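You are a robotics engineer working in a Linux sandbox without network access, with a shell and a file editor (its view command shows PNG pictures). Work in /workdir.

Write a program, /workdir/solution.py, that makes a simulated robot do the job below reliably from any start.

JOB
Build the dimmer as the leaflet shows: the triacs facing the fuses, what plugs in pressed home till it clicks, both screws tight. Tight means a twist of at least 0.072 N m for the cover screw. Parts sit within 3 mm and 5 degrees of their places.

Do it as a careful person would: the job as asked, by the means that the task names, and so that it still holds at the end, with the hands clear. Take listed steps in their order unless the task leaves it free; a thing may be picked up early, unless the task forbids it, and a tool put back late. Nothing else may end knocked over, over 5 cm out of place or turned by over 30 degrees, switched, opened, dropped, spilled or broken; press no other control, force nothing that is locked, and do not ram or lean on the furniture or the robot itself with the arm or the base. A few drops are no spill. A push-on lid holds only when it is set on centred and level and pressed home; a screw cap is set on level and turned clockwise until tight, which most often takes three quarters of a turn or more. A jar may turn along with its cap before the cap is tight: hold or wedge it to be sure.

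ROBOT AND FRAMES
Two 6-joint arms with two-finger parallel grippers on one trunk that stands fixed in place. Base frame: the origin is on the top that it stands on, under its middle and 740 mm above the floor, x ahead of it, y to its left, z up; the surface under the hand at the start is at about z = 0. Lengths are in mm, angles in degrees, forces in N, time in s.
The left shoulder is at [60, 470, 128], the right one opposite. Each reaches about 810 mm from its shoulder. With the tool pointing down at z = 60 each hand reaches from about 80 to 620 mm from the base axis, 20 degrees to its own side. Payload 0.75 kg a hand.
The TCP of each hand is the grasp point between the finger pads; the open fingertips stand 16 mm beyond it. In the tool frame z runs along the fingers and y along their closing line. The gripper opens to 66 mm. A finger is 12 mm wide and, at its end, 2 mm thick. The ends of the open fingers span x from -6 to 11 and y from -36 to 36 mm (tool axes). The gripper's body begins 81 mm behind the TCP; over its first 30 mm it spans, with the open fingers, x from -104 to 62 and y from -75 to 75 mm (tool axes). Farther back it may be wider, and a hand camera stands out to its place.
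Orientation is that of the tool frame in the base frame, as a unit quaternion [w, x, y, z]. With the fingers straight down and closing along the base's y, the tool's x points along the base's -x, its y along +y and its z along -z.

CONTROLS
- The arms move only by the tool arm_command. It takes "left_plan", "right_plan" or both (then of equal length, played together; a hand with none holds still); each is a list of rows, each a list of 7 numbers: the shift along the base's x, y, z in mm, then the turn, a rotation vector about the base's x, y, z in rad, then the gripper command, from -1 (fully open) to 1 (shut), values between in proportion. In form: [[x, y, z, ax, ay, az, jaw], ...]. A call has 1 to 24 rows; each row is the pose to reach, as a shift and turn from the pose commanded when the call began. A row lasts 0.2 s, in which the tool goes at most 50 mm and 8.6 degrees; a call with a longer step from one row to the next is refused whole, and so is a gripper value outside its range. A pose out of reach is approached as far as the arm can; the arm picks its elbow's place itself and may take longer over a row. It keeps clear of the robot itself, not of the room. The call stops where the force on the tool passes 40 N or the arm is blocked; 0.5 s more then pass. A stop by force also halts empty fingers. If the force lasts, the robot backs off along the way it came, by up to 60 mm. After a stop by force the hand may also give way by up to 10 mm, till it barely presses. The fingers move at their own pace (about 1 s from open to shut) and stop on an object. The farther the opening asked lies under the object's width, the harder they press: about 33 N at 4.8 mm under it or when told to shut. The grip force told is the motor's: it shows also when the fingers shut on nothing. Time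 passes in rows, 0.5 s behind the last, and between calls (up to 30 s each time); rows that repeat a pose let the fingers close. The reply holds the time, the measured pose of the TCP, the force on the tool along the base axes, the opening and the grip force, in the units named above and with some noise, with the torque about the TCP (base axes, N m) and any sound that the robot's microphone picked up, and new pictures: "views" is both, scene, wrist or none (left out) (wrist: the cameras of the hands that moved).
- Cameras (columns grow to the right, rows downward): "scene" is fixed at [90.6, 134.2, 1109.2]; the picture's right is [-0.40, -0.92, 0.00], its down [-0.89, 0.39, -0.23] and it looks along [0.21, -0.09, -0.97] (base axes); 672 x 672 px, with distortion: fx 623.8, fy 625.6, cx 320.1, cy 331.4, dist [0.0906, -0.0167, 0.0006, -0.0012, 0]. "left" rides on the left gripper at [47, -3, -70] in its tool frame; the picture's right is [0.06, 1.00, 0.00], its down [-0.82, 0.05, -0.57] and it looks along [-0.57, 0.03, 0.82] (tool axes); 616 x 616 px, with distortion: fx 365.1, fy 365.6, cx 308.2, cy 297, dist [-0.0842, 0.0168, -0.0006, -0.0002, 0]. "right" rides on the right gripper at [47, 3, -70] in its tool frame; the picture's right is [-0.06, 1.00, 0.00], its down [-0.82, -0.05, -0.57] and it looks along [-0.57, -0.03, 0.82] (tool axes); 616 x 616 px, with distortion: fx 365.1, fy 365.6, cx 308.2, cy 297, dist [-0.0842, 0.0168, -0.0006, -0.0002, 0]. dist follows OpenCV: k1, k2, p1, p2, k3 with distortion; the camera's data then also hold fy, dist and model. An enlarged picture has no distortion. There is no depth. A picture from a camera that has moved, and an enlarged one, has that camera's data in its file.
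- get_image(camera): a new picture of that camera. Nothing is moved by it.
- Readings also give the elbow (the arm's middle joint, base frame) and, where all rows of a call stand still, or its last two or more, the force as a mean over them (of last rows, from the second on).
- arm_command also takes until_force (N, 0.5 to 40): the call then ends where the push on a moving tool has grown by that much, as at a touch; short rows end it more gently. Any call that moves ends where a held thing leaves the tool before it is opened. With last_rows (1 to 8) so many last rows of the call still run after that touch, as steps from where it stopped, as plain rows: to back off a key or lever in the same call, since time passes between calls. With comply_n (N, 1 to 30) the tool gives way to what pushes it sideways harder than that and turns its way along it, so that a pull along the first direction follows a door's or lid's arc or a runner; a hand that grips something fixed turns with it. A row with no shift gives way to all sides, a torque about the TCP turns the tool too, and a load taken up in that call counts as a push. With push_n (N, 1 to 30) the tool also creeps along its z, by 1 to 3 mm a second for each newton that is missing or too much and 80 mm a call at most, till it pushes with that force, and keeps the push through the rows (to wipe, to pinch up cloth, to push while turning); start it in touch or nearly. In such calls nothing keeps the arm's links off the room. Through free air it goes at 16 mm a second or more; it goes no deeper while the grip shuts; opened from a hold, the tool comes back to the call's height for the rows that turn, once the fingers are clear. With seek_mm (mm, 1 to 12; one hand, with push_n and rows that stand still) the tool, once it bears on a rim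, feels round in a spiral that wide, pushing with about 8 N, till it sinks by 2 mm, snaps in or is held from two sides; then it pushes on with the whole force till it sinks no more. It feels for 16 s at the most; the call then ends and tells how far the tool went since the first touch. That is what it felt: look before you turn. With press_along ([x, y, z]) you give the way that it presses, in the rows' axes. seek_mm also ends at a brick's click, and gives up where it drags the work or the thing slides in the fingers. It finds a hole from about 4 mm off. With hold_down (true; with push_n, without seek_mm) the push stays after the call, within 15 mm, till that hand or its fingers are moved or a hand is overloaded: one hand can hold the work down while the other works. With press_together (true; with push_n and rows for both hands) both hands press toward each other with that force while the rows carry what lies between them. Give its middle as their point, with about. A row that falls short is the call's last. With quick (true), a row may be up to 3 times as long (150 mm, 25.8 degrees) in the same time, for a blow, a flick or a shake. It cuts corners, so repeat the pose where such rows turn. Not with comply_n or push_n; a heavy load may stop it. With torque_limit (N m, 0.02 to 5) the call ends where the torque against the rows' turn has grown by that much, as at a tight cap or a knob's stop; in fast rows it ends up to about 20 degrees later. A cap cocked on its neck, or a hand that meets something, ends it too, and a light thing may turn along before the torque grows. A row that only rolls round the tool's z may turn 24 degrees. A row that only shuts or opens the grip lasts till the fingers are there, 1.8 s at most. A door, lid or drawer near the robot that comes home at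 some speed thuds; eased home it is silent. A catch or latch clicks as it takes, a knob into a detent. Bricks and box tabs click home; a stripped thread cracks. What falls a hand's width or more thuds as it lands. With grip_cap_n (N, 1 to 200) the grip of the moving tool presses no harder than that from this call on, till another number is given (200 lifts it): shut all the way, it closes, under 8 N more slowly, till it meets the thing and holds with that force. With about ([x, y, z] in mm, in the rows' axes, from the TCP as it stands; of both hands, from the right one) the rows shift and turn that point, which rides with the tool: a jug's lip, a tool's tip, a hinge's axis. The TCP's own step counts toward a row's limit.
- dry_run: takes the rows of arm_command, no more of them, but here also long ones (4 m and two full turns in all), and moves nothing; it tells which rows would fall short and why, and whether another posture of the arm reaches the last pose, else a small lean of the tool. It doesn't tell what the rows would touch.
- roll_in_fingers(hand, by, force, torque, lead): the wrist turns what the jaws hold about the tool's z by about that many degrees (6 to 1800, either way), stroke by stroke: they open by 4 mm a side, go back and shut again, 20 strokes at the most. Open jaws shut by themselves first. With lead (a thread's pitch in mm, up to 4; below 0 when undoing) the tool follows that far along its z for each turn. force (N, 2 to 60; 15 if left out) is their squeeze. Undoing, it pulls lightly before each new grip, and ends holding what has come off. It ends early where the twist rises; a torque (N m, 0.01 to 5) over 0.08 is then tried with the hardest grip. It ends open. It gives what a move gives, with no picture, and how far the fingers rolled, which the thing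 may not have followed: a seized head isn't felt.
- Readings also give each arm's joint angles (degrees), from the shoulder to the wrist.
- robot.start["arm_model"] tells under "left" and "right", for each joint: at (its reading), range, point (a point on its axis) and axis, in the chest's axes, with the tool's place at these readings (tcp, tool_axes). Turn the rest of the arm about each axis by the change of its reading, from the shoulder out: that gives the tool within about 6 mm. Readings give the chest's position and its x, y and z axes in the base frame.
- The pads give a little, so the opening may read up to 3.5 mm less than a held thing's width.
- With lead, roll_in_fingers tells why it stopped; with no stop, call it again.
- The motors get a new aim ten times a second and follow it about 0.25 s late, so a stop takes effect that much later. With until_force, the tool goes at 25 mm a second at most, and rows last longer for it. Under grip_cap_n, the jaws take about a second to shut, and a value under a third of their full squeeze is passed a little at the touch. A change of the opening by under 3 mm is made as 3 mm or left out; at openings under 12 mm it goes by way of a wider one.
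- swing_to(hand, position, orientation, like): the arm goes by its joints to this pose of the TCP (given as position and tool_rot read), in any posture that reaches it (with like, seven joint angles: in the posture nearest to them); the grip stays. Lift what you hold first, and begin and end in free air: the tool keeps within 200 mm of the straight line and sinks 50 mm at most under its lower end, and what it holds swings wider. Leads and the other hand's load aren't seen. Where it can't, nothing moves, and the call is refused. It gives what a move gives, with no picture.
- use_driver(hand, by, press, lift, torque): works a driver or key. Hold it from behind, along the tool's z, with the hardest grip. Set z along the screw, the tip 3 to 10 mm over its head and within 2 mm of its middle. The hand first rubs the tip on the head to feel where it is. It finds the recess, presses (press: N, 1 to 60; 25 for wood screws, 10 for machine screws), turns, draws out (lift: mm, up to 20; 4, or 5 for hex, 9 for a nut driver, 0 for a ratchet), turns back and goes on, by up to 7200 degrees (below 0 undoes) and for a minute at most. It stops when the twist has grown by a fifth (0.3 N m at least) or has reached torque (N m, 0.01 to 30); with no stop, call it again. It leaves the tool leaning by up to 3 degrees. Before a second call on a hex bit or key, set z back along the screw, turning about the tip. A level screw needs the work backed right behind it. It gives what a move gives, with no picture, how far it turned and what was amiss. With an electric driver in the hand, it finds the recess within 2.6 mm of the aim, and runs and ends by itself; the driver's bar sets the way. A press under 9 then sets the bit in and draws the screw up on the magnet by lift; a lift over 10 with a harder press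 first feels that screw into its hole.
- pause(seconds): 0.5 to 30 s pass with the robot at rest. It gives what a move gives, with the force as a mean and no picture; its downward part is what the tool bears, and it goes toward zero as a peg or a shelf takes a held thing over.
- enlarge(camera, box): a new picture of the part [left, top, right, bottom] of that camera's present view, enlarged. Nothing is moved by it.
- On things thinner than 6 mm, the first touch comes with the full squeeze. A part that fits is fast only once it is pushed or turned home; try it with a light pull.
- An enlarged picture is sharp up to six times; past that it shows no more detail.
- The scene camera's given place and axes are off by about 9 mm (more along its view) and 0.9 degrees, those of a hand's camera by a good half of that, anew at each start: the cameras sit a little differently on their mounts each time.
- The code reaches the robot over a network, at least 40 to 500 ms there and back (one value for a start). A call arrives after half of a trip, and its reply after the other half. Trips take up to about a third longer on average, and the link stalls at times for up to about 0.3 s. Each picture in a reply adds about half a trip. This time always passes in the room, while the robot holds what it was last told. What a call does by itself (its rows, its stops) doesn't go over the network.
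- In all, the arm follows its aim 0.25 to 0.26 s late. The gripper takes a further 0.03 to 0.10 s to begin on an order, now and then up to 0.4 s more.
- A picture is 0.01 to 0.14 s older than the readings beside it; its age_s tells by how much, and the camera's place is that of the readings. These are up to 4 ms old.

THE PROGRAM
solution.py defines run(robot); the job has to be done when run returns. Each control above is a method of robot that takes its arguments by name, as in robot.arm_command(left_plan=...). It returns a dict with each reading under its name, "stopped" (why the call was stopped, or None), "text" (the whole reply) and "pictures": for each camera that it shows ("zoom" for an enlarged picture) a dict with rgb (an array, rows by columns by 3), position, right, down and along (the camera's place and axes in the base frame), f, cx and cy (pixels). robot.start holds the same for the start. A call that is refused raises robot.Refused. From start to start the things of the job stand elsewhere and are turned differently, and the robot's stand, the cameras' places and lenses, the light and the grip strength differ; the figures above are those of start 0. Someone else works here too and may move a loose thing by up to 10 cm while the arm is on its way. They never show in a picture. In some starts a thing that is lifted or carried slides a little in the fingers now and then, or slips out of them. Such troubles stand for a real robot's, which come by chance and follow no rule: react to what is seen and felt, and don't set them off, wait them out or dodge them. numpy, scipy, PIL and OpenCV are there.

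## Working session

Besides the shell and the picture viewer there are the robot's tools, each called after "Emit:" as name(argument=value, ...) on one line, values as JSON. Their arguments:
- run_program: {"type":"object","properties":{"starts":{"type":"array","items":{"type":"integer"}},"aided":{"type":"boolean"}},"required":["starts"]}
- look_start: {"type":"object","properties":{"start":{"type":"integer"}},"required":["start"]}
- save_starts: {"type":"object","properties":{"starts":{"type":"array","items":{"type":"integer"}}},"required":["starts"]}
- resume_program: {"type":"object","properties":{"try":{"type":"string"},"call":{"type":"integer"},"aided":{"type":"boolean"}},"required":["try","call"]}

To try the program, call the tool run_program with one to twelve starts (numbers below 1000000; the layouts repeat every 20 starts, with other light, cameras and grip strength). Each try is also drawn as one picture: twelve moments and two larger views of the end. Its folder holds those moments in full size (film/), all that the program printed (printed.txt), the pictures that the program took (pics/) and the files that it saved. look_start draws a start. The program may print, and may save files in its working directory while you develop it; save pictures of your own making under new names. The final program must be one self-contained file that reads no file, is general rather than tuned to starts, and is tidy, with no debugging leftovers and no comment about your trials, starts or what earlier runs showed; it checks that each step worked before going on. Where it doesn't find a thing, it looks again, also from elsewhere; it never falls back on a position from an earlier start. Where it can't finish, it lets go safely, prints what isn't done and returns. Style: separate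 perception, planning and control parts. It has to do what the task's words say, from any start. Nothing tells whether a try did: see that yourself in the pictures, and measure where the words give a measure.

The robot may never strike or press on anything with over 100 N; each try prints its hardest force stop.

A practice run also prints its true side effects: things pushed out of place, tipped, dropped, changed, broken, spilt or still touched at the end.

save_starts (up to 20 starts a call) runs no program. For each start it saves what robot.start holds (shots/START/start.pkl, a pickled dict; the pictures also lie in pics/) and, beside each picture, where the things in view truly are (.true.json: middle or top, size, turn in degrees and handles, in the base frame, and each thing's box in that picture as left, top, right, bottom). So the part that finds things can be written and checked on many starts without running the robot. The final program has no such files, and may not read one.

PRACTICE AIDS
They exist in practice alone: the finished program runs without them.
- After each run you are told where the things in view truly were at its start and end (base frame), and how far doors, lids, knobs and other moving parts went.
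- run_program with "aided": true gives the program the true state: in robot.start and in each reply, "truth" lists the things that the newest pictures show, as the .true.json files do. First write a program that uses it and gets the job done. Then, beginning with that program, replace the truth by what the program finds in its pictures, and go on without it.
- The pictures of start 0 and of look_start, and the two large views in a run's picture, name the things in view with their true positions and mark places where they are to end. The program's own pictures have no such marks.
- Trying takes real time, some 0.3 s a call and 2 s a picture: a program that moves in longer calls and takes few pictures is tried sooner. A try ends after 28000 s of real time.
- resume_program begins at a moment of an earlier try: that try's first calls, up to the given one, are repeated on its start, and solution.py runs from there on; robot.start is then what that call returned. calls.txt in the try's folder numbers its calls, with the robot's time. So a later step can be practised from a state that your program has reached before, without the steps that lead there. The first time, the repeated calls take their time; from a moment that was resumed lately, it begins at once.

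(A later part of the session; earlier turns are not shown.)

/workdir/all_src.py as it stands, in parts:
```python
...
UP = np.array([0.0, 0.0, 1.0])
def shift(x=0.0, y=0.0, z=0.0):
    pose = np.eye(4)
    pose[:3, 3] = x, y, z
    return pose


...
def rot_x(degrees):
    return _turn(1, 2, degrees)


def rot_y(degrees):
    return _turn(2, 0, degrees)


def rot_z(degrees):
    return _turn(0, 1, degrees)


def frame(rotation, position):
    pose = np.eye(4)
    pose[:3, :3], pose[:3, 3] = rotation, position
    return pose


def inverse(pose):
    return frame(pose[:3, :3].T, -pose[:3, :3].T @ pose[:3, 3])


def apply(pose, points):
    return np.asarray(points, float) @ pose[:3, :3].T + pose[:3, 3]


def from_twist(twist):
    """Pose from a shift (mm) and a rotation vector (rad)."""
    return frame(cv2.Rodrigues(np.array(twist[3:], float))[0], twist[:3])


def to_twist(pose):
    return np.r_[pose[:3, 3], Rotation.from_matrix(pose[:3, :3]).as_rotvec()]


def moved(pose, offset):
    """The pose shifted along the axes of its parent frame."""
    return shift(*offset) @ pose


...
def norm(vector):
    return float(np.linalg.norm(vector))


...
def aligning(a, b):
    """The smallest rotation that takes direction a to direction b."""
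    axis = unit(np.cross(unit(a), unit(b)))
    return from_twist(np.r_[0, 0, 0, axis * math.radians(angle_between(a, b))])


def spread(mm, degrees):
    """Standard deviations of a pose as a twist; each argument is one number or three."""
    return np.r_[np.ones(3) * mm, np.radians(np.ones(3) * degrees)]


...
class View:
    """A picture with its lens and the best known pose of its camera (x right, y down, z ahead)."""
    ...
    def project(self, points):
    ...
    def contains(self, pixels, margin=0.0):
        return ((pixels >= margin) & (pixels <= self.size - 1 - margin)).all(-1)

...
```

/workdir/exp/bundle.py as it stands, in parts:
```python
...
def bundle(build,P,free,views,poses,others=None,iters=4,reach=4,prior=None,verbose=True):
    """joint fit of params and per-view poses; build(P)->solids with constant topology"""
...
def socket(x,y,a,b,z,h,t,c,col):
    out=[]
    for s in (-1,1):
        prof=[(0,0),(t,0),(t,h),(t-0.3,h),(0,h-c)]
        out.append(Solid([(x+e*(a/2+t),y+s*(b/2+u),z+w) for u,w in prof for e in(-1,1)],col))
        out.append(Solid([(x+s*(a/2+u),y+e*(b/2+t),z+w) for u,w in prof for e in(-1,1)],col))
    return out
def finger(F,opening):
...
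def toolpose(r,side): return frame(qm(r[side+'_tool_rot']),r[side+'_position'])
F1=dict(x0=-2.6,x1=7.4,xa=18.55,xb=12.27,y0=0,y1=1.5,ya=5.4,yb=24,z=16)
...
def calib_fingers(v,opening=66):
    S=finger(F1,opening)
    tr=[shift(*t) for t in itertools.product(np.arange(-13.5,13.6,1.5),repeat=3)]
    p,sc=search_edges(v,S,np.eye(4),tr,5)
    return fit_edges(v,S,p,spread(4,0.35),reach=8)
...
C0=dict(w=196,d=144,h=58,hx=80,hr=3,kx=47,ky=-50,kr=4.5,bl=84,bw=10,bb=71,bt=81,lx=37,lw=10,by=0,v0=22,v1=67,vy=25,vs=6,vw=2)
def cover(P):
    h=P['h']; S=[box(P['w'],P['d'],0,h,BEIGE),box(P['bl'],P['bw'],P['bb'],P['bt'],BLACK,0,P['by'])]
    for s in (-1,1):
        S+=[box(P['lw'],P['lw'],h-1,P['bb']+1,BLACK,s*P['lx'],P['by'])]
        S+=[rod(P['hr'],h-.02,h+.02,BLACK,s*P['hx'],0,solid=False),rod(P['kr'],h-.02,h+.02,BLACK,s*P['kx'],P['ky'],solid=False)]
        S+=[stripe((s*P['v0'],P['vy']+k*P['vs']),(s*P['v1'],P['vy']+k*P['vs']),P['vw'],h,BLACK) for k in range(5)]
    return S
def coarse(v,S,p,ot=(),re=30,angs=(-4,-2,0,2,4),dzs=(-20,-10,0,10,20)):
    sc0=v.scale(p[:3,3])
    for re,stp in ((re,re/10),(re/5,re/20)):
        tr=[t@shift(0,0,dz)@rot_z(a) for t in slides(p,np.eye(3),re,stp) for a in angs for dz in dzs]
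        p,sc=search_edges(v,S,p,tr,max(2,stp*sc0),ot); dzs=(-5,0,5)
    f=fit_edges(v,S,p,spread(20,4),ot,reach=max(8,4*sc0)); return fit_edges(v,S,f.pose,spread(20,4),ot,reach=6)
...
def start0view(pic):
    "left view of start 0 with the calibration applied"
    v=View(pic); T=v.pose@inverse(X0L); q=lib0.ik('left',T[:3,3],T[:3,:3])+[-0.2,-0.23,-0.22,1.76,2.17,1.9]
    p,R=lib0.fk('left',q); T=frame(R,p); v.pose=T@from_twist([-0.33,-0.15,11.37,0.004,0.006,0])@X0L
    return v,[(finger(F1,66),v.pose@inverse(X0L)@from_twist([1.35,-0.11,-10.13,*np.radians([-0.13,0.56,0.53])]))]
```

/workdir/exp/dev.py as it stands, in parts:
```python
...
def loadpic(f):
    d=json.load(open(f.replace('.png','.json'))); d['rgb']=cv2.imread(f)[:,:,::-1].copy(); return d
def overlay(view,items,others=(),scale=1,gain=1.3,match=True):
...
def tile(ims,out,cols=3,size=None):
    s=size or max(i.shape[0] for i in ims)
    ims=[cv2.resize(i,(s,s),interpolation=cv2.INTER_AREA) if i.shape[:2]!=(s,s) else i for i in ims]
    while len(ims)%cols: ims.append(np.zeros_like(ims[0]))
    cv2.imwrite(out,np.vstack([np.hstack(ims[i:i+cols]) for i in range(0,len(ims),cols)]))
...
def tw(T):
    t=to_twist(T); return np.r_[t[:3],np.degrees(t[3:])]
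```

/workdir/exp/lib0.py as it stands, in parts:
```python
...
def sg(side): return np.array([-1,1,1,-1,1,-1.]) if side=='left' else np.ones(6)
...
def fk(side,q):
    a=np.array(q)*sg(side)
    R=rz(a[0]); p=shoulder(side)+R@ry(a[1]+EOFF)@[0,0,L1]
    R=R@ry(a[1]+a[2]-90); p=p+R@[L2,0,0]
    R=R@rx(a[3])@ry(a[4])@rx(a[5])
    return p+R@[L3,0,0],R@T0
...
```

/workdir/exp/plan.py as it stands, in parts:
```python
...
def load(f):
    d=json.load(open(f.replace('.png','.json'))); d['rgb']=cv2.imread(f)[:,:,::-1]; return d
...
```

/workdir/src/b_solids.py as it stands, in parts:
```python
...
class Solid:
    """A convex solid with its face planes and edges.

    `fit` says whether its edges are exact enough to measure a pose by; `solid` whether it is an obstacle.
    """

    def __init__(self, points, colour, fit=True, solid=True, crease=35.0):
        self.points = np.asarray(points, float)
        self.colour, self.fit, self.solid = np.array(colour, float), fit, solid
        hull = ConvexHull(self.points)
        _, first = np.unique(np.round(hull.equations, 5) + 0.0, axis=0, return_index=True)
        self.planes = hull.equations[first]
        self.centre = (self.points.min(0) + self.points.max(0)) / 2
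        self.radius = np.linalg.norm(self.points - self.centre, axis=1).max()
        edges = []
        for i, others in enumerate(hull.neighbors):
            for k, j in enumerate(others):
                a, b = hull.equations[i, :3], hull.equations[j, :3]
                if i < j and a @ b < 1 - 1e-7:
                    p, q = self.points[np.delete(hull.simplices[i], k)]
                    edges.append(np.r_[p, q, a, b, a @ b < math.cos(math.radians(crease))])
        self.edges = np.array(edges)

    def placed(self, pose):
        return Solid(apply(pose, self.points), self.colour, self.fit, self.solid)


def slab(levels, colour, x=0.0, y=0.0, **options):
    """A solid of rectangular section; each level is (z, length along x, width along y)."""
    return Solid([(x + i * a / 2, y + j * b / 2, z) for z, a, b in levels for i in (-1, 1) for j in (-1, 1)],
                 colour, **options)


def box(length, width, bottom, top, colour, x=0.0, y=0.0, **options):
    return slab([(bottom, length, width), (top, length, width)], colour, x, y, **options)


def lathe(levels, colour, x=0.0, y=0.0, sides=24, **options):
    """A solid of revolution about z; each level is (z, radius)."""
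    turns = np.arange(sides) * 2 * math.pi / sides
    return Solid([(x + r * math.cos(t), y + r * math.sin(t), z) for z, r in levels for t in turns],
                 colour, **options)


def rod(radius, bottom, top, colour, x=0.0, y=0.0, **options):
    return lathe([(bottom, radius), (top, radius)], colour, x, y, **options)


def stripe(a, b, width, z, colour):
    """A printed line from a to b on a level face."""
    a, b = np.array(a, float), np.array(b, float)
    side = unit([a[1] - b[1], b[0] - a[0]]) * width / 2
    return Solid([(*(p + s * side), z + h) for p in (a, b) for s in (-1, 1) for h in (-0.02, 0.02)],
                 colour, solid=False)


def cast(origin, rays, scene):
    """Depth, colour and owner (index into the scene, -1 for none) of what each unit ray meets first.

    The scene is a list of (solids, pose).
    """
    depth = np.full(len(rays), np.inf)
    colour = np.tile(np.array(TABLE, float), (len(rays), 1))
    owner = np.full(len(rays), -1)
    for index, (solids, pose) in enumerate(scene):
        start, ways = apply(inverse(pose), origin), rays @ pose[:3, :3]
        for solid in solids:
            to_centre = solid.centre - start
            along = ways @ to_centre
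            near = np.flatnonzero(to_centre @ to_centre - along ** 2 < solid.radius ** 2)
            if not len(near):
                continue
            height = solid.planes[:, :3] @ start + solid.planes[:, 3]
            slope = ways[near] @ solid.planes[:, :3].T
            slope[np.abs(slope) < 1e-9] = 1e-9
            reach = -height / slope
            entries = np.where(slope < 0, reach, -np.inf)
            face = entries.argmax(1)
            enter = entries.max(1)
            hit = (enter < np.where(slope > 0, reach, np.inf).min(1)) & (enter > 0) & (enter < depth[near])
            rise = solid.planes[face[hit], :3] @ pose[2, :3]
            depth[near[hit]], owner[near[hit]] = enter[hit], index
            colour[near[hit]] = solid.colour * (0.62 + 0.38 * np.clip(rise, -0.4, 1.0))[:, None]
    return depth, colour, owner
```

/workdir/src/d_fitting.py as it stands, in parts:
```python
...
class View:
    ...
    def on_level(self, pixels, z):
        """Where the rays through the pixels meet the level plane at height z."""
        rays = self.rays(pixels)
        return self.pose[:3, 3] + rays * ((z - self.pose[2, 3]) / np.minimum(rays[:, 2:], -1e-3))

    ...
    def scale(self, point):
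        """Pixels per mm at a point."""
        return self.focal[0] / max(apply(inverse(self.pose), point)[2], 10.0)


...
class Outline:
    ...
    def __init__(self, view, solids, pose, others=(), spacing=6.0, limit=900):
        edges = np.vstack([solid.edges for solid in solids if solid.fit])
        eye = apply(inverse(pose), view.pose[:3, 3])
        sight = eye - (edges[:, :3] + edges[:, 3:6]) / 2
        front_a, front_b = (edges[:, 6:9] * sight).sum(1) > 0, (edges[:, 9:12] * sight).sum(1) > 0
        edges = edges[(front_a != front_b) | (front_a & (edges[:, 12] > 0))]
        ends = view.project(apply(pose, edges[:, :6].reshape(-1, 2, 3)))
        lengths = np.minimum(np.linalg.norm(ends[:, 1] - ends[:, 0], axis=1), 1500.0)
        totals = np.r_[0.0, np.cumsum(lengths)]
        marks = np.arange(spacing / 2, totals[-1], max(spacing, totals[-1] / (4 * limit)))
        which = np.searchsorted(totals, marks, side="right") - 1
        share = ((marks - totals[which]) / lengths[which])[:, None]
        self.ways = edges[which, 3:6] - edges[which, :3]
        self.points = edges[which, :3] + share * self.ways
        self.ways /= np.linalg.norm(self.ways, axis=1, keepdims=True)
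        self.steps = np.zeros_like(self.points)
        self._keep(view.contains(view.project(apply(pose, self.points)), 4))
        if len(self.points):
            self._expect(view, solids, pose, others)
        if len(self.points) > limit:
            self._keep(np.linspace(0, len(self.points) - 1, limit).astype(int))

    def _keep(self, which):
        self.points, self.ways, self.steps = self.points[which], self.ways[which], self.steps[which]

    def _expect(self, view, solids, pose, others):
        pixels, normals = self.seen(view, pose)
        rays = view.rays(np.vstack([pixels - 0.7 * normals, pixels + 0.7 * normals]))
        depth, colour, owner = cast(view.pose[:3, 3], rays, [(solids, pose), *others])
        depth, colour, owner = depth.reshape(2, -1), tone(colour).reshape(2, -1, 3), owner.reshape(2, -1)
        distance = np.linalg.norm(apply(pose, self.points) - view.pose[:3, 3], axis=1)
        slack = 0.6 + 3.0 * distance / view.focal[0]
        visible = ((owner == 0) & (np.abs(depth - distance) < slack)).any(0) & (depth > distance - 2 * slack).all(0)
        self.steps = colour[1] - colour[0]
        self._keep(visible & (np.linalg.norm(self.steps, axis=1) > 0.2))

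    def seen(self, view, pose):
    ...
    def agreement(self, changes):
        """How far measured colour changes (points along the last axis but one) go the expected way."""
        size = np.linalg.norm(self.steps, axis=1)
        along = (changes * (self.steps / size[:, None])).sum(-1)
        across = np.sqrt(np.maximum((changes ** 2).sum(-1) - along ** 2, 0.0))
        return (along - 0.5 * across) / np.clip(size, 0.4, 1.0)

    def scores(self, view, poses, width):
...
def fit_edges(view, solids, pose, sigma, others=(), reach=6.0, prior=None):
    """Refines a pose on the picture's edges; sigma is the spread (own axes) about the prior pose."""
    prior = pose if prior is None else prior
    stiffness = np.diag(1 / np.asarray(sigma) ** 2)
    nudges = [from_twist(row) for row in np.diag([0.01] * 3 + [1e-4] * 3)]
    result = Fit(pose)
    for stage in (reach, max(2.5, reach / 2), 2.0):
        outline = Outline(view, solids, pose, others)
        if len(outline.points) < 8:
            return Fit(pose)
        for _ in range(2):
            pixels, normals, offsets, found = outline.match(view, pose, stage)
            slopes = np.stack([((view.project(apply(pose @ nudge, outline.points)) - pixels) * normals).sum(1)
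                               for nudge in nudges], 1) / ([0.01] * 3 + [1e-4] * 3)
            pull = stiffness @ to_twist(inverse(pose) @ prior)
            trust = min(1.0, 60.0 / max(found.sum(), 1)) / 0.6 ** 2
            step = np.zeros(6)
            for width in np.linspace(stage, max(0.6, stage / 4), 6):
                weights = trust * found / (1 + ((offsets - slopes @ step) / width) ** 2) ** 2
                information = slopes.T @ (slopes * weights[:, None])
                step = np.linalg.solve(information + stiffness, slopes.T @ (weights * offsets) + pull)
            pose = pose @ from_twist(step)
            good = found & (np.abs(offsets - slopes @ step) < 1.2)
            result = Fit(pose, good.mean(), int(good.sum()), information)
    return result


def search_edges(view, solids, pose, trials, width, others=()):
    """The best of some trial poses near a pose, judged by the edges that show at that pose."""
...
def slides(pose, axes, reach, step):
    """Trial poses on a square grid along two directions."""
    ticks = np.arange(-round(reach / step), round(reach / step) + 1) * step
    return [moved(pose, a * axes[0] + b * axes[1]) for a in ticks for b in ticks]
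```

```bash
cd /workdir
cat > /tmp/t.py <<'E'
from bundle import *
# refit the finger model with the camera's rotation held near its told value
views=[];poses=[]
for s in range(20):
    st=pickle.load(open(f'shots/{s}/start.pkl','rb'))
    for side in('left','right'):
        v=View(st['pictures'][side]); v.pose=inverse(toolpose(st,side))@v.pose
        f=calib_fingers(v); views.append(v); poses.append(f.pose)
print(np.mean([tw(p) for p in poses],0),np.std([tw(p) for p in poses],0))
for side in (0,1): print(np.mean([tw(v.pose) for v in views[side::2]],0))
# apply mean residual to the model and print the corner points
M=from_twist(np.mean([to_twist(p) for p in poses],0))
S=finger(F1,66); print(apply(M,S[2].points))
E
./py /tmp/t.py
cat > /tmp/t2.py <<'E'
from bundle import *
ims=[]
for n in ('026','029'):
    d=loadpic(f'runs/006_start0/pics/{n}_zoom.png'); im=d['rgb'][:,:,::-1]; im=np.clip(255*(im/255.)**0.55,0,255).astype(np.uint8)
    ims.append(cv2.resize(im[180:600,90:510],None,fx=2,fy=2,interpolation=cv2.INTER_CUBIC)[::-1,::-1])
tile(ims,'/tmp/a.png',2)
E
./py /tmp/t2.py
```

```text
[-1.03 -0.05  0.8   0.01  0.96  0.03] [4.25 3.15 4.56 0.27 0.26 0.3 ]
[ 47.19  -2.89 -69.69 -28.08 -26.4   83.59]
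[ 47.08   2.77 -70.25 -26.87 -28.52  90.2 ]
[[ -3.38  32.94  16.84]
 [ -3.38  34.44  16.84]
 [  6.62  32.95  16.68]
 [  6.62  34.45  16.68]
 [-21.79  38.05 -34.85]
 [-21.8   57.13 -34.85]
 [ 17.34  38.07 -35.51]
 [ 17.33  57.15 -35.51]]
```

View /tmp/a.png

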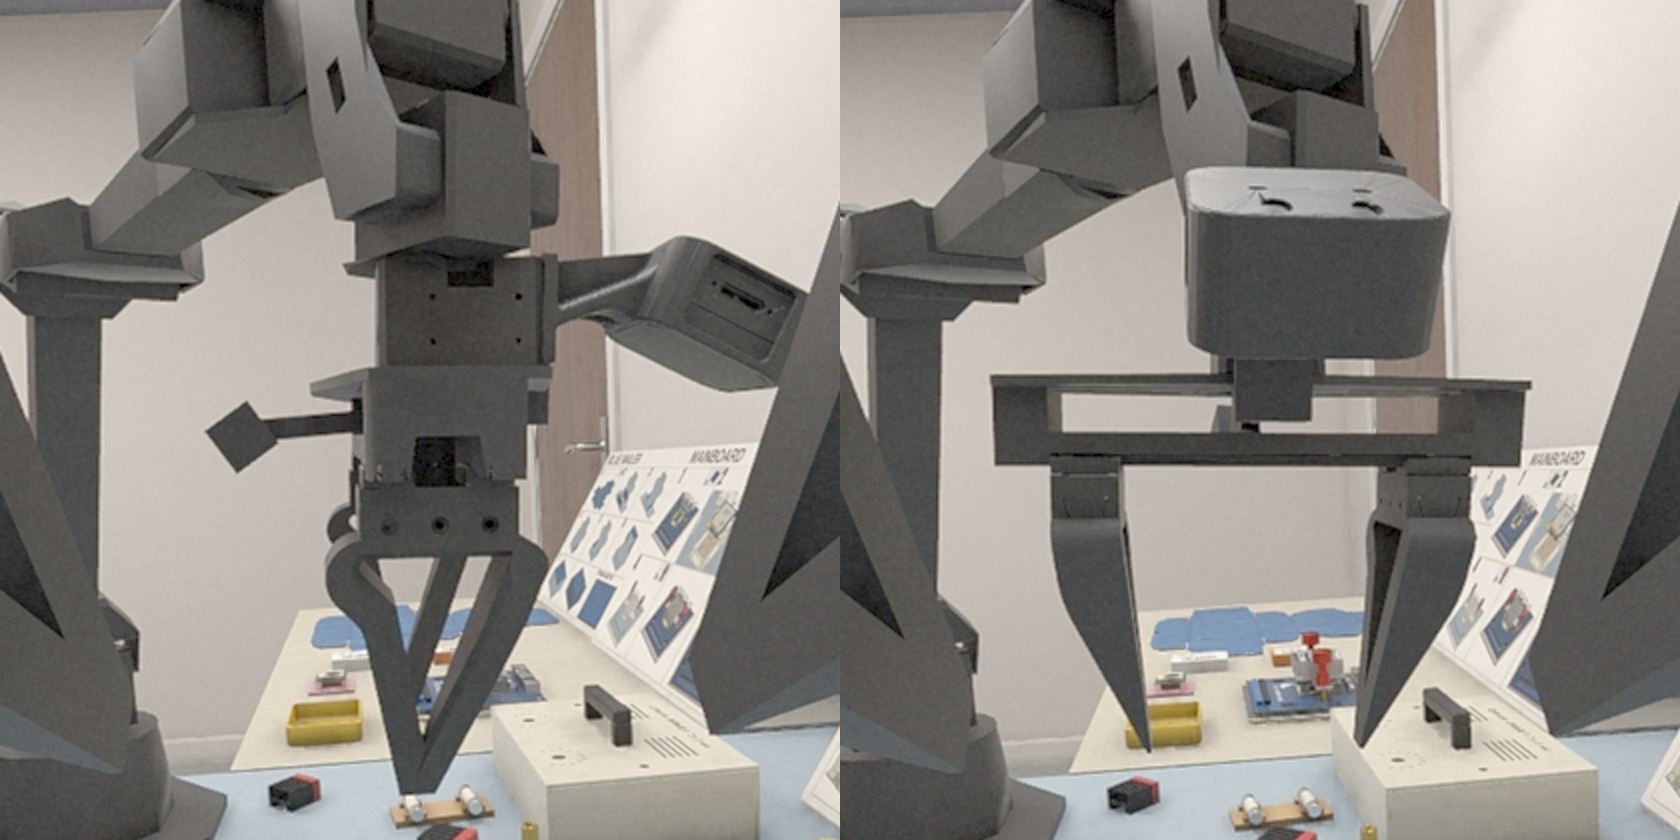

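```bash
cd /workdir && cat > /tmp/t.py <<'E'
from bundle import *
# cover fit on start-0 close-ups and the start pictures of several layouts
pic=loadpic('runs/005_start0/pics/025_zoom.png'); v,ot=start0view(pic)
S=cover(C0); p=shift(462,466,0)@rot_z(-88); f=coarse(v,S,p,ot,re=15); print(tw(f.pose),f.quality)
views=[v];poses=[f.pose];others=[ot]
for s in range(20):
    st=pickle.load(open(f'shots/{s}/start.pkl','rb')); v=View(st['pictures']['left']); T=toolpose(st,'left')
    t=[t for t in json.load(open(f'shots/{s}/pics/000_scene.true.json'))['things'] if 'dimmer cover' in t['name']][0]
    p=shift(*t['centre'][:2],0)@rot_z(t['yaw'])
    if not v.contains(v.project(apply(p,[0,0,58])),80): continue
    ot=[(finger(F1,66),T)]; f=coarse(v,S,p,ot,re=30,angs=(-6,-3,0,3,6)); print(s,round(f.quality,2),end='; ')
    if f.quality>.4: views.append(v);poses.append(f.pose);others.append(ot)
P,poses=bundle(cover,C0,[k for k in C0 if k not in('w',)],views,poses,others,iters=6,reach=4)
tile([overlay(v,[(cover(P),p)],o,1.3) for v,p,o in list(zip(views,poses,others))[:4]],'/tmp/a.png',2)
E
./py /tmp/t.py
```

```text
[456.19 462.54  -3.29   0.23   0.34 -87.93] 0.7220630372492837
0 0.77; 1 0.7; 2 0.68; 3 0.59; 4 0.62; 5 0.78; 6 0.74; 7 0.49; 8 0.72; 9 0.65; 10 0.75; 11 0.56; 12 0.63; 13 0.65; 14 0.76; 15 0.7; 16 0.75; 17 0.55; 18 0.64; 19 0.78; q [0.87 0.83 0.8  0.86 0.71 0.8  0.78 0.88 0.54 0.86 0.86 0.82 0.58 0.84 0.58 0.77 0.69 0.77 0.6  0.79 0.85]
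{'d': (143.76, 0.45), 'h': (55.35, 0.9), 'hx': (79.75, 0.45), 'hr': (2.48, 0.32), 'kx': (46.83, 0.33), 'ky': (-50.08, 0.4), 'kr': (4.33, 0.24), 'bl': (78.45, 0.82), 'bw': (12.22, 0.32), 'bb': (72.34, 1.27), 'bt': (81.6, 1.18), 'lx': (35.24, 0.39), 'lw': (9.64, 0.55), 'by': (0.22, 0.4), 'v0': (25.24, 0.37), 'v1': (68.62, 0.44), 'vy': (25.71, 0.16), 'vs': (5.5, 0.06), 'vw': (2.41, 0.14)}
```

View /tmp/a.png

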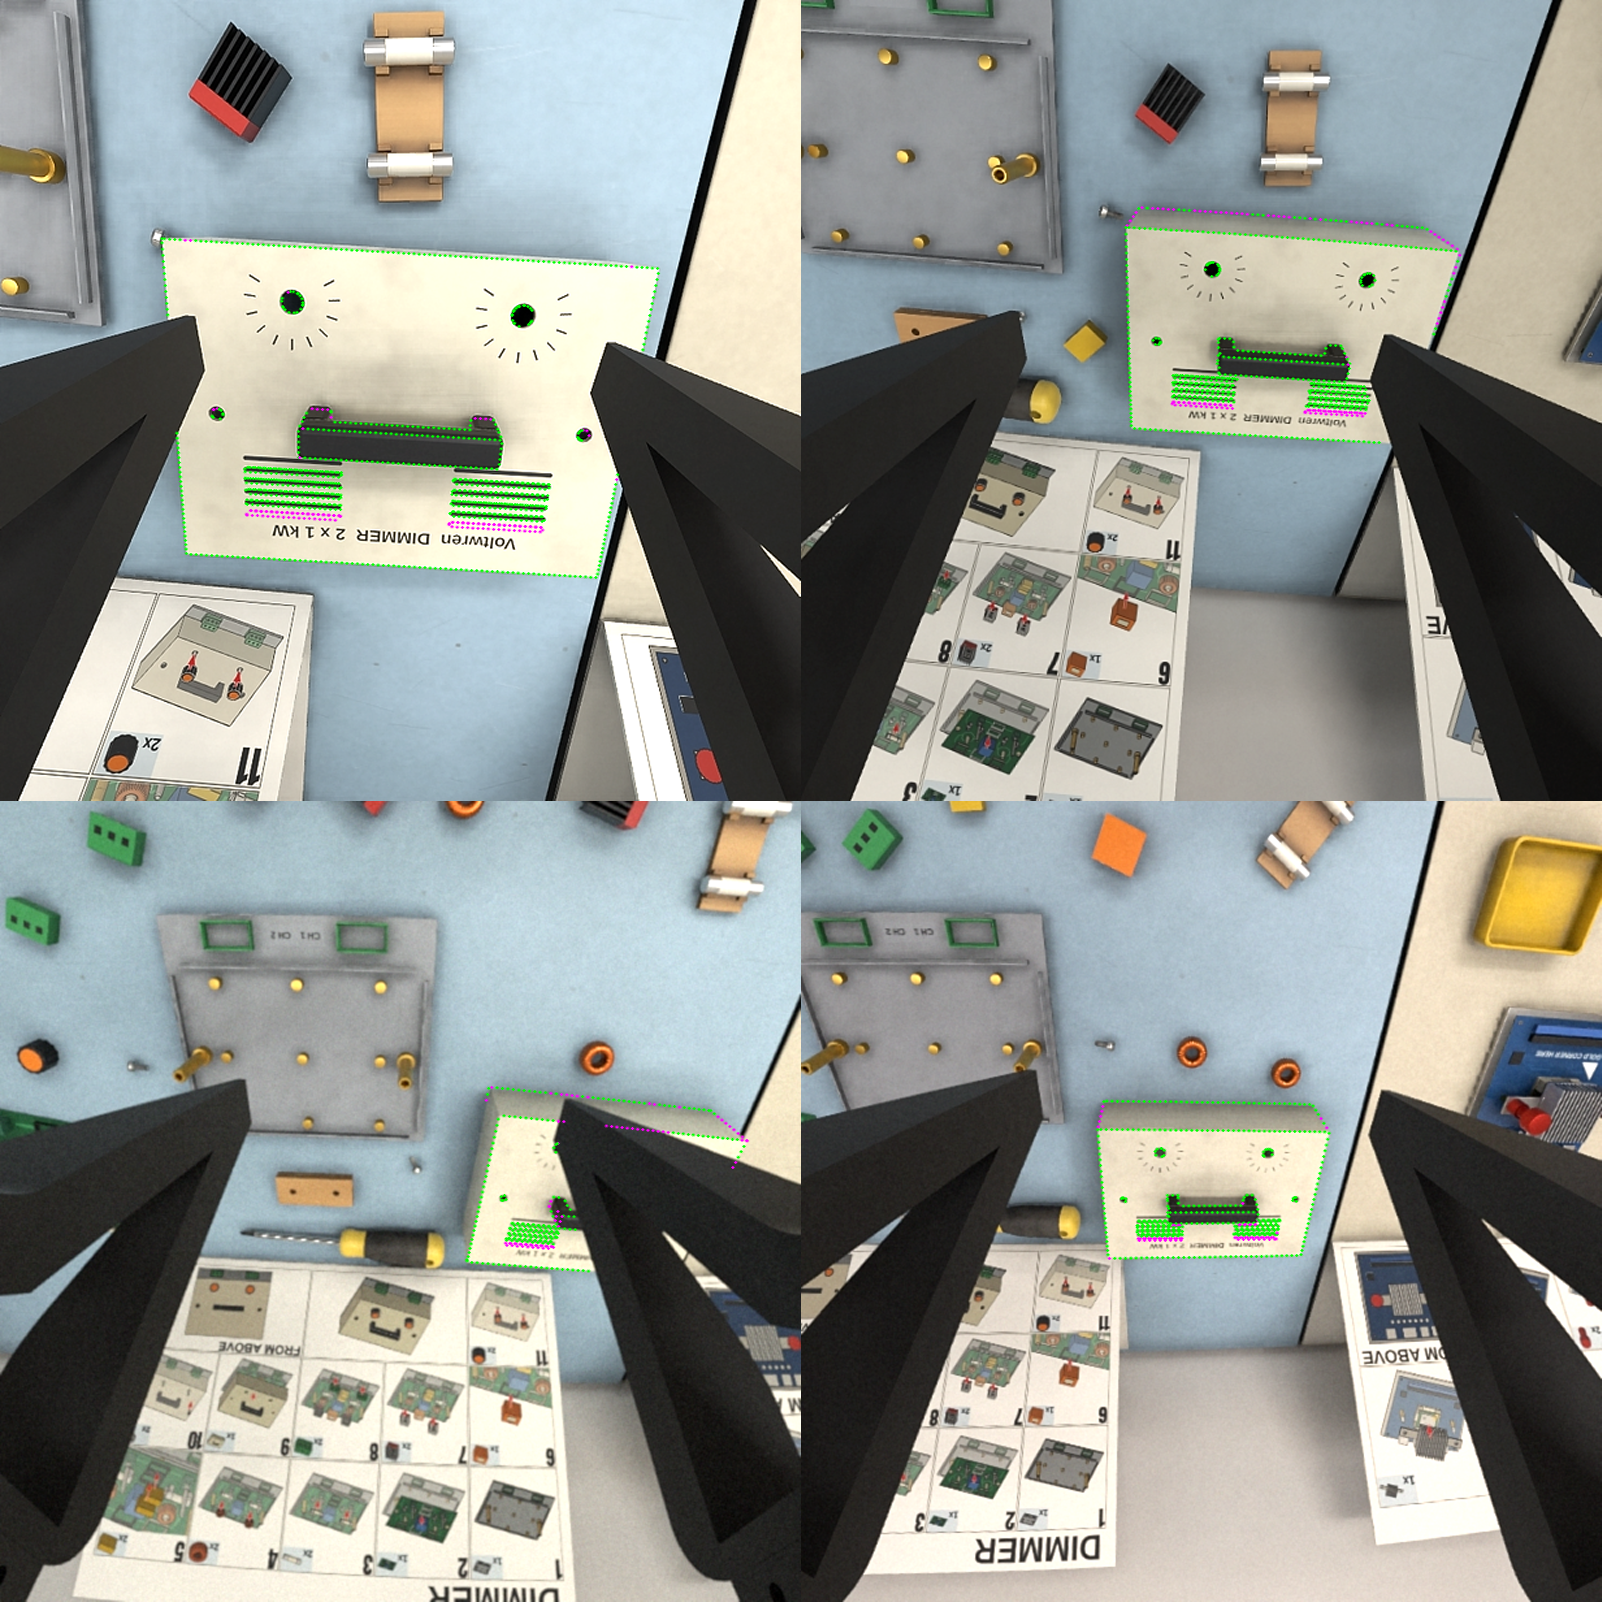

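```bash
cd /workdir && python3 - <<'E'
import re
s=open('src/b_solids.py').read()
s=s.replace('''    `fit` says whether its edges are exact enough to measure a pose by; `solid` whether it is an obstacle.
    """

    def __init__(self, points, colour, fit=True, solid=True, crease=35.0):
        self.points = np.asarray(points, float)
        self.colour, self.fit, self.solid = np.array(colour, float), fit, solid
''','''    `fit` says whether its edges are exact enough to measure a pose by, `solid` whether it is an obstacle,
    `shiny` whether it mirrors its surroundings, so that its brightness can't be foreseen.
    """

    def __init__(self, points, colour=(0, 0, 0), fit=True, solid=True, shiny=False):
        self.points = np.asarray(points, float)
        self.colour, self.fit, self.solid, self.shiny = np.array(colour, float), fit, solid, shiny
''')
s=s.replace("a @ b < math.cos(math.radians(crease))","a @ b < 0.82")
s=s.replace('''    def placed(self, pose):
        return Solid(apply(pose, self.points), self.colour, self.fit, self.solid)
''','''    def placed(self, pose):
        return Solid(apply(pose, self.points), self.colour, self.fit, self.solid, self.shiny)

    def skin(self, spacing):
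        """Points about evenly spread over the surface, its corners and edges included."""
        points = []
        for a, b, c in self.points[ConvexHull(self.points).simplices]:
            n = math.ceil(max(norm(b - a), norm(c - a), norm(c - b)) / spacing)
            i, j = np.triu_indices(n + 1)
            points.append(a + (b - a) * (i / n)[:, None] + (c - a) * ((n - j) / n)[:, None])
        points = np.vstack([self.points, *points])
        _, first = np.unique(np.floor(points / (0.8 * spacing)), axis=0, return_index=True)
        return points[np.union1d(first, np.arange(len(self.points)))]
''')
s=s.replace('''def cast(origin''','''def socket(length, width, bottom, height, colour, x, y):
    """Four walls with flared lips round an opening."""
    profile = [(0, 0), (1.9, 0), (1.9, height), (1.6, height), (0, height - 2)]
    walls = []
    for s in (-1, 1):
        walls.append([(x + e * (length / 2 + 1.9), y + s * (width / 2 + u), bottom + h)
                      for u, h in profile for e in (-1, 1)])
        walls.append([(x + s * (length / 2 + u), y + e * (width / 2 + 1.9), bottom + h)
                      for u, h in profile for e in (-1, 1)])
    return [Solid(wall, colour) for wall in walls]


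def cast(origin''')
s=s.replace('''    """Depth, colour and owner (index into the scene, -1 for none) of what each unit ray meets first.

    The scene is a list of (solids, pose).
    """''','''    """Depth, colour, shine and owner (index into the scene, -1 for none) of what each unit ray meets first.

    The scene is a list of (solids, pose).
    """''')
s=s.replace('''    owner = np.full(len(rays), -1)
    for index''','''    shiny, owner = np.zeros(len(rays), bool), np.full(len(rays), -1)
    for index''')
s=s.replace("depth[near[hit]], owner[near[hit]] = enter[hit], index","depth[near[hit]], shiny[near[hit]], owner[near[hit]] = enter[hit], solid.shiny, index")
s=s.replace("return depth, colour, owner","return depth, colour, shiny, owner")
s=s.replace("rise = solid.planes[face[hit], :3] @ pose[2, :3]","rise = solid.planes[face[hit], :3] @ pose[2, :3]")
open('src/b_solids.py','w').write(s)

s=open('src/d_fitting.py').read()
s=s.replace('''        self.steps = np.zeros_like(self.points)
''','''        self.steps, self.shiny = np.zeros_like(self.points), np.zeros(len(self.points), bool)
''')
s=s.replace('''        self.points, self.ways, self.steps = self.points[which], self.ways[which], self.steps[which]
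''','''        self.points, self.ways = self.points[which], self.ways[which]
        self.steps, self.shiny = self.steps[which], self.shiny[which]
''')
s=s.replace("depth, colour, owner = cast(","depth, colour, shiny, owner = cast(")
s=s.replace('''        self.steps = colour[1] - colour[0]
        self._keep(visible & (np.linalg.norm(self.steps, axis=1) > 0.2))
''','''        self.steps, shiny = colour[1] - colour[0], shiny.reshape(2, -1)
        self.shiny = shiny.any(0)
        self._keep(visible & np.where(self.shiny, shiny[0] != shiny[1], np.linalg.norm(self.steps, axis=1) > 0.2))
''')
s=s.replace('''        size = np.linalg.norm(self.steps, axis=1)
        along = (changes * (self.steps / size[:, None])).sum(-1)
        across = np.sqrt(np.maximum((changes ** 2).sum(-1) - along ** 2, 0.0))
        return (along - 0.5 * across) / np.clip(size, 0.4, 1.0)
''','''        size = np.linalg.norm(self.steps, axis=1) + 1e-9
        along, power = (changes * (self.steps / size[:, None])).sum(-1), (changes ** 2).sum(-1)
        across = np.sqrt(np.maximum(power - along ** 2, 0.0))
        return np.where(self.shiny, np.sqrt(power), (along - 0.5 * across) / np.clip(size, 0.4, 1.0))
''')
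s=s.replace('''    """Refines a pose on the picture's edges; sigma is the spread (own axes) about the prior pose."""
    prior = pose if prior is None else prior
    stiffness = np.diag(1 / np.asarray(sigma) ** 2)
''','''    """Refines a pose on the picture's edges; sigma is the spread about the prior, in the parent frame's axes."""
    prior = pose if prior is None else prior
    axes = np.kron(np.eye(2), prior[:3, :3])
    stiffness = axes.T @ np.diag(1 / np.asarray(sigma) ** 2) @ axes
''')
open('src/d_fitting.py','w').write(s)
E
cat > src/c_models.py <<'E'
# ======================================================================================
# The dimmer: its parts, and where the leaflet puts them (x right, y back, z up as assembled)
# ======================================================================================

TABLE, BLACK, GREY, STEEL = (122, 143, 157), (30, 30, 32), (128, 126, 128), (160, 158, 156)
WHITE, IVORY, BEIGE, CARD = (205, 202, 196), (185, 175, 150), (185, 178, 155), (176, 132, 84)
RED, ORANGE, COPPER, BRASS = (165, 48, 42), (205, 112, 45), (160, 84, 36), (200, 155, 55)
YELLOW, GREEN, PCB, TRACE, BLUE = (185, 155, 45), (60, 130, 72), (48, 96, 58), (66, 135, 80), (45, 85, 155)

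PLATE_TOP = 7.5
BOARD_BOTTOM = PLATE_TOP + 8.0
BOARD_THICKNESS = 1.6
COVER_HEIGHT = 55.0
SIDES = (-1, 1)


class Kind:
    """A sort of thing.

    keys: colours that give it away in a picture, each with the point about which that colour shows.
    ups: the directions of its own frame that can point up when it rests, the usual one first.
    turns: how many turns about its z leave it looking the same (0: any); flips: whether it has no top end.
    pinch: the point to take it by; spans: its width there along each own axis that the fingers may close along.
    """

    def __init__(self, name, solids, keys=(), ups=((0, 0, 1),), turns=1, flips=False, pinch=(0, 0, 0), spans=None):
        self.name, self.solids, self.keys, self.turns, self.flips = name, solids, keys, turns, flips
        self.pinch, self.spans = np.array(pinch, float), spans
        self.corners = np.vstack([solid.points for solid in solids])
        self.corners = self.corners[ConvexHull(self.corners).vertices]
        self.radius = np.linalg.norm(self.corners, axis=1).max()
        self.rests = [self.resting(rot_x(180) if up[2] == -1 else aligning(up, UP)) for up in ups]
        count = turns or 48
        self.symmetries = [rot_z(360 * k / count) @ rot_x(flip) for k in range(count) for flip in (0, 180)[:1 + flips]]
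        self.skin = np.vstack([solid.skin(max(3.0, self.radius / 16)) for solid in solids if solid.solid])

    def resting(self, pose, level=0.0):
        """The pose lowered or raised until the thing stands on the level."""
        return moved(pose, (level - apply(pose, self.corners)[:, 2].min()) * UP)


def base_shape():
    solids = [box(196, 172, PLATE_TOP - 3, PLATE_TOP, GREY, 0, -14), box(190, 166, 0, PLATE_TOP - 3, BLACK, 0, -14, fit=False)]
    for s in SIDES:
        solids += [box(170, 3, PLATE_TOP - 1, PLATE_TOP + 7, GREY, 0, s * 67.5, fit=False),
                   box(3, 120, PLATE_TOP - 1, PLATE_TOP + 7, GREY, s * 93.5, 0, fit=False),
                   lathe([(PLATE_TOP, 4.5), (PLATE_TOP + 50.5, 4.5), (PLATE_TOP + 52, 3.3)], BRASS, s * 80),
                   rod(6.8, PLATE_TOP - 1, BOARD_BOTTOM, BRASS, s * 80),
                   *socket(30.8, 14.7, PLATE_TOP, 6.5, GREEN, s * 47, -86.6)]
    return solids + [rod(4, PLATE_TOP - 1, BOARD_BOTTOM, BRASS, x, y) for x in (-60, 0, 60) for y in (-55, 0, 55)]


def board_shape():
    top = BOARD_THICKNESS
    solids = [box(178, 126, 0, top, PCB), box(30, 26.5, 1, 27.2, BLUE, 0, 3), *socket(28.7, 20.6, top, 5, BLACK, 0, 46),
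              *socket(26.7, 11.6, top, 4, BLACK, 0, -28), *socket(26.7, 11.6, top, 4, BLACK, 0, -50)]
    for s in SIDES:
        x = s * 47
        solids += [*socket(26.6, 18.6, top, 5.3, IVORY, x, 46),
                   lathe([(1, 4.5), (14.7, 4.5), (17.7, 3)], IVORY, x, 12),
                   box(13.6, 13.6, 1, 14.2, (45, 85, 65), x, -50), rod(4, 1, 21, STEEL, x, -50), rod(3, 1, 62, STEEL, x, -50),
                   rod(6, top - 0.02, top + 0.02, TABLE, s * 80, solid=False)]
        for a, b in (((26, -12), (26, 4)), ((69, 20), (69, 33)), ((76, -58), (76, -30)),
                     ((18, 46), (30, 46)), ((18, -50), (36, -50))):
            solids.append(stripe((s * a[0], a[1]), (s * b[0], b[1]), 2.7, top, TRACE))
        for end in SIDES:
            solids += [box(6, 16, 1, 15, STEEL, x + end * 14.5, -20, fit=False),
                       box(1.5, 8, 1, 13, STEEL, x + end * 20.6, -20, fit=False)]
    return solids


def cover_shape():
    top = COVER_HEIGHT
    solids = [box(196, 144, 0, top, BEIGE), box(78.5, 12, 71.5, 81, BLACK)]
    for s in SIDES:
        solids += [box(8.5, 12, top - 1, 72, BLACK, s * 35), rod(2.6, top - 0.02, top + 0.02, BLACK, s * 80, solid=False),
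                   rod(4.3, top - 0.02, top + 0.02, BLACK, s * 47, -50, solid=False)]
        solids += [stripe((s * 25.2, y), (s * 68.8, y), 2.3, top, BLACK) for y in 20.2 + 5.5 * np.arange(5)]
        for angle in range(-45, 226, 27):
            a, b = apply(shift(s * 47, -50) @ rot_z(angle), [(14.5, 0, 0), (18.5, 0, 0)])[:, :2]
            solids.append(stripe(a, b, 0.9, top, BLACK))
    return solids


def plug(length, width, height, colour, top=None):
    """A block about its middle, chamfered at the foot."""
    foot = -height / 2
    return slab([(foot, length - 2.4, width - 2.4), (foot + 1.2, length, width),
                 (-foot if top is None else top, length, width)], colour)


def triac_shape():
    fins = [box(1.5, 12, -10, 17, BLACK, x, 3) for x in np.linspace(-12.25, 12.25, 7)]
    stubs = [box(1.5, 4, -10, 17, BLACK, s * x, -7) for s in SIDES for x in (8.2, 12.25)]
    return [plug(26, 18, 34, RED, -10), box(26, 2.4, -10, 17, BLACK, 0, -4), *fins, *stubs]


def terminal_shape():
    windows = [box(4.8, 0.1, 0.2, 5.0, BLACK, x, -7, solid=False) for x in (-9.3, 0, 9.3)]
    return [plug(30, 14, 21, GREEN), *windows]


FACES = ((0, 1, 0), (0, -1, 0), (0, 0, 1), (1, 0, 0), (-1, 0, 0), (0, 0, -1))

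BASE = Kind("base", base_shape())
BOARD = Kind("board", board_shape(), [(PCB, (0, 0, 1))], pinch=(0, 3, 15), spans=(30, 26.5, None))
COVER = Kind("cover", cover_shape(), [(BEIGE, (0, 0, 45))], pinch=(0, 0, 73), spans=(None, 12, None))
FUSE = Kind("fuse", [rod(4.8, -10, 10, WHITE), *(rod(5, *sorted((s * 10, s * 19)), STEEL, shiny=True) for s in SIDES)],
            [(WHITE, (0, 0, 0))], [(1, 0, 0)], 0, True, spans=(9.6, 9.6, None))
CHOKE = Kind("choke", [lathe([(-6.5, 10), (-4, 12.7), (4, 12.7), (6.5, 10)], COPPER)],
             [(COPPER, (0, 0, 0))], [(0, 0, 1), (1, 0, 0)], 0, True, spans=(25.4, 25.4, None))
CAPACITOR = Kind("capacitor", [plug(26, 11, 20, YELLOW)],
                 [(YELLOW, (0, 0, 0))], [FACES[k] for k in (0, 2, 3, 5)], 2, pinch=(0, 0, 2), spans=(26, 11, None))
RELAY = Kind("relay", [plug(28, 20, 28, ORANGE)],
             [(ORANGE, (0, 0, 0))], [FACES[k] for k in (0, 2, 3, 5)], 2, pinch=(0, 0, 2), spans=(28, 20, None))
TRIAC = Kind("triac", triac_shape(), [(RED, (0, 0, -13.5))], FACES, pinch=(0, 0, 2), spans=(26, 18, None))
TERMINAL = Kind("terminal block", terminal_shape(),
                [(GREEN, (0, 0, 0))], [FACES[k] for k in (1, 0, 2, 3, 4, 5)], pinch=(0, 0, 3.5), spans=(30, 14, None))
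SCREW = Kind("screw", [lathe([(0, 4.5), (2.6, 4.5), (4, 3.2)], STEEL, shiny=True), rod(2.2, -12, 0, STEEL, shiny=True)],
             [(STEEL, (0, 0, -2))], [(0.978, 0, 0.208), (0, 0, -1)], 0, pinch=(0, 0, 1.4), spans=(9, 9, None))
KNOB = Kind("knob", [lathe([(-9, 12.3), (7.5, 12.3), (9, 11)], BLACK), rod(9.5, 8.9, 9.1, ORANGE, solid=False)],
            [(ORANGE, (0, 0, 9)), (BLACK, (0, 0, 0))], [(0, 0, 1), (1, 0, 0), (0, 0, -1)], 0, spans=(24.6, 24.6, None))


def finger_shape(opening):
    """Both fingers in the tool's frame: the wedges and the heels behind them."""
    solids = []
    for s in SIDES:
        wedge = [(x, y, 16) for x in (-2.9, 7.1) for y in (0, 1.5)] + [(x, y, -36) for x in (-21.3, 17.8) for y in (5.1, 24.2)]
        heel = [(x, y, z) for z, xs in ((-33, (-20, 17)), (-42, (-27, 27)), (-65, (-22, 22))) for x in xs for y in (5, 25)]
        for points, exact in ((wedge, True), (heel, False)):
            solids.append(Solid([(x, s * (opening / 2 + y), z) for x, y, z in points], (38, 38, 38), fit=exact))
    return solids


def hand_shape():
    """The gripper behind its fingers: rail, motor and wrist, hand camera, and the bracket opposite it."""
    bracket = [(-25, -108), (-50, -103), (-88, -88), (-104, -96), (-104, -118), (-70, -135), (-25, -128)]
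    return [box(48, 150, -92, -65, BLACK), box(56, 64, -225, -92, BLACK), box(42, 16, -88, -68, BLACK, 42),
            Solid([(x, y, z) for x, z in bracket for y in (-24, 24)])]


E
cat > src/g_kinematics.py <<'E'
# ======================================================================================
# Planning, part 1: kinematics (waist, shoulder, elbow, forearm roll, wrist pitch, wrist roll)
# ======================================================================================

UPPER_ARM, UPPER_ARM_BEND, FOREARM, HAND_LENGTH = 305.85, 11.227, 300.0, 199.7
SHOULDERS = {"left": np.array([60.0, 470.0, 128.0]), "right": np.array([60.0, -470.0, 128.0])}
LOWEST = np.array([-170.0, -98.0, 24.0, -165.0, 14.0, -168.0])
HIGHEST = np.array([170.0, 67.0, 172.0, 165.0, 120.0, 168.0])
WRIST_TO_TOOL = shift(HAND_LENGTH) @ rot_y(90)


def links(side, joints):
    """Poses of the waist, the elbow, the wrist and the tool."""
    waist = shift(*SHOULDERS[side]) @ rot_z(joints[0])
    elbow = waist @ rot_y(joints[1] + UPPER_ARM_BEND) @ shift(z=UPPER_ARM) @ rot_y(joints[2] - 90 - UPPER_ARM_BEND)
    wrist = elbow @ shift(FOREARM) @ rot_x(joints[3]) @ rot_y(joints[4])
    return waist, elbow, wrist, wrist @ rot_x(joints[5]) @ WRIST_TO_TOOL


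def forward(side, joints):
    return links(side, joints)[3]


def backward(side, pose):
    """The elbow-up joint angles that give a tool pose, or None if it is out of reach."""
    x, y, z = pose[:3, 3] - HAND_LENGTH * pose[:3, 2] - SHOULDERS[side]
    out, far = math.hypot(x, y), math.sqrt(x * x + y * y + z * z)
    cosine = (UPPER_ARM ** 2 + far ** 2 - FOREARM ** 2) / (2 * UPPER_ARM * far)
    if abs(cosine) > 1:
        return None
    lean = math.atan2(out, z) - math.acos(cosine)
    pitch = math.degrees(math.atan2(UPPER_ARM * math.cos(lean) - z, out - UPPER_ARM * math.sin(lean)))
    waist, shoulder = math.degrees(math.atan2(y, x)), math.degrees(lean) - UPPER_ARM_BEND
    m = (rot_z(waist) @ rot_y(pitch))[:3, :3].T @ pose[:3, :3] @ WRIST_TO_TOOL[:3, :3].T
    wrist = math.atan2(m[1, 0], -m[2, 0]), math.acos(max(-1.0, min(1.0, m[0, 0]))), math.atan2(m[0, 1], m[0, 2])
    return np.r_[waist, shoulder, pitch + 90 - shoulder, np.degrees(wrist)]


def allowed(joints):
    return joints is not None and bool(((joints > LOWEST) & (joints < HIGHEST)).all())


def jacobian(side, joints):
    """Shift (mm) and turn (rad) of the tool, in base axes, for one degree of each joint."""
    pose, columns = forward(side, joints), []
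    for nudge in np.eye(6) * 0.01:
        other = forward(side, joints + nudge)
        columns.append(np.r_[other[:3, 3] - pose[:3, 3], to_twist(other @ inverse(pose))[3:]] / 0.01)
    return np.array(columns).T


E
cat > /tmp/t.py <<'E'
import time; t=time.time()
from dev import *
print('load',time.time()-t)
import lib0
q=np.array([10,5,80,20,70,30.]); T=forward('left',q); print(backward('left',T)); p,R=lib0.fk('right',q); print(np.abs(forward('right',q)-frame(R,p)).max())
X0L=from_twist([47.42,-2.8,-69.68,-0.49,-0.46,1.46])
def start0view(pic):
    v=View(pic); T=v.pose@inverse(X0L); q=backward('left',T)+np.array([-0.2,-0.23,-0.22,1.76,2.17,1.9])*lib0.sg('left')
    v.pose=forward('left',q)@from_twist([-0.33,-0.15,11.37,0.004,0.006,0])@X0L
    return v
ims=[]
for n,k,c in [('004',TRIAC,(329,383)),('010',TRIAC,(329,383)),('015',TRIAC,(329,383)),('040',SCREW,(484,275)),('064',KNOB,(299,58)),('069',CHOKE,(222,264)),('074',TERMINAL,(150,230)),('079',TERMINAL,(150,230)),('020',FUSE,(310,454))]:
    v=start0view(loadpic(f'runs/005_start0/pics/{n}_zoom.png'))
    best=(0,None)
    sm=View({**loadpic(f'runs/005_start0/pics/{n}_zoom.png')},v.pose)
    im=v.rgb.astype(float); ch=np.abs((im[...,2]-im[...,0])/(im.sum(-1)+30)-0.08)>0.06; ys,xs=np.nonzero(ch); 
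    c0=v.on_level([[np.median(xs),np.median(ys)]],8)[0] if k is not FUSE else np.r_[v.on_level([[210,250]],11)[0]]
    for yaw in range(0,360,15) if k not in(KNOB,CHOKE) else [0]:
        p=shift(c0[0],c0[1],6 if k is FUSE else 0)@rot_z(yaw)@k.rests[0]
        p,sc=search_edges(v,k.solids,p,[moved(t,dz*UP) for t in slides(p,np.eye(3),8,1) for dz in(-4,0,4)],v.scale(c0))
        if sc>best[0]: best=(sc,p)
    f=fit_edges(v,k.solids,best[1],spread(5,(2,2,8)),reach=12); f=fit_edges(v,k.solids,f.pose,spread(5,(2,2,8)),reach=6); print(n,k.name,f.pose[:3,3],round(f.quality,2))
    ims.append(overlay(v,[(k.solids,f.pose)]))
tile(ims,'/tmp/a.png',3,560)
E
./py /tmp/t.py
```

```text
load 1.2216498851776123
[10.  5. 80. 20. 70. 30.]
1.7053025658242404e-13
004 triac [324.67 378.19   8.78] 0.55
010 triac [321.36 378.74   9.09] 0.84
015 triac [322.05 380.4    9.45] 0.87
040 screw [476.99 266.27  -7.57] 0.4
064 knob [290.94  51.65   7.74] 0.5
069 choke [214.37 260.97  10.12] 0.35
074 terminal block [141.3  225.61   7.81] 0.7
079 terminal block [141.71 225.53   7.82] 0.62
020 fuse [300.3  450.58  13.71] 0.22
```

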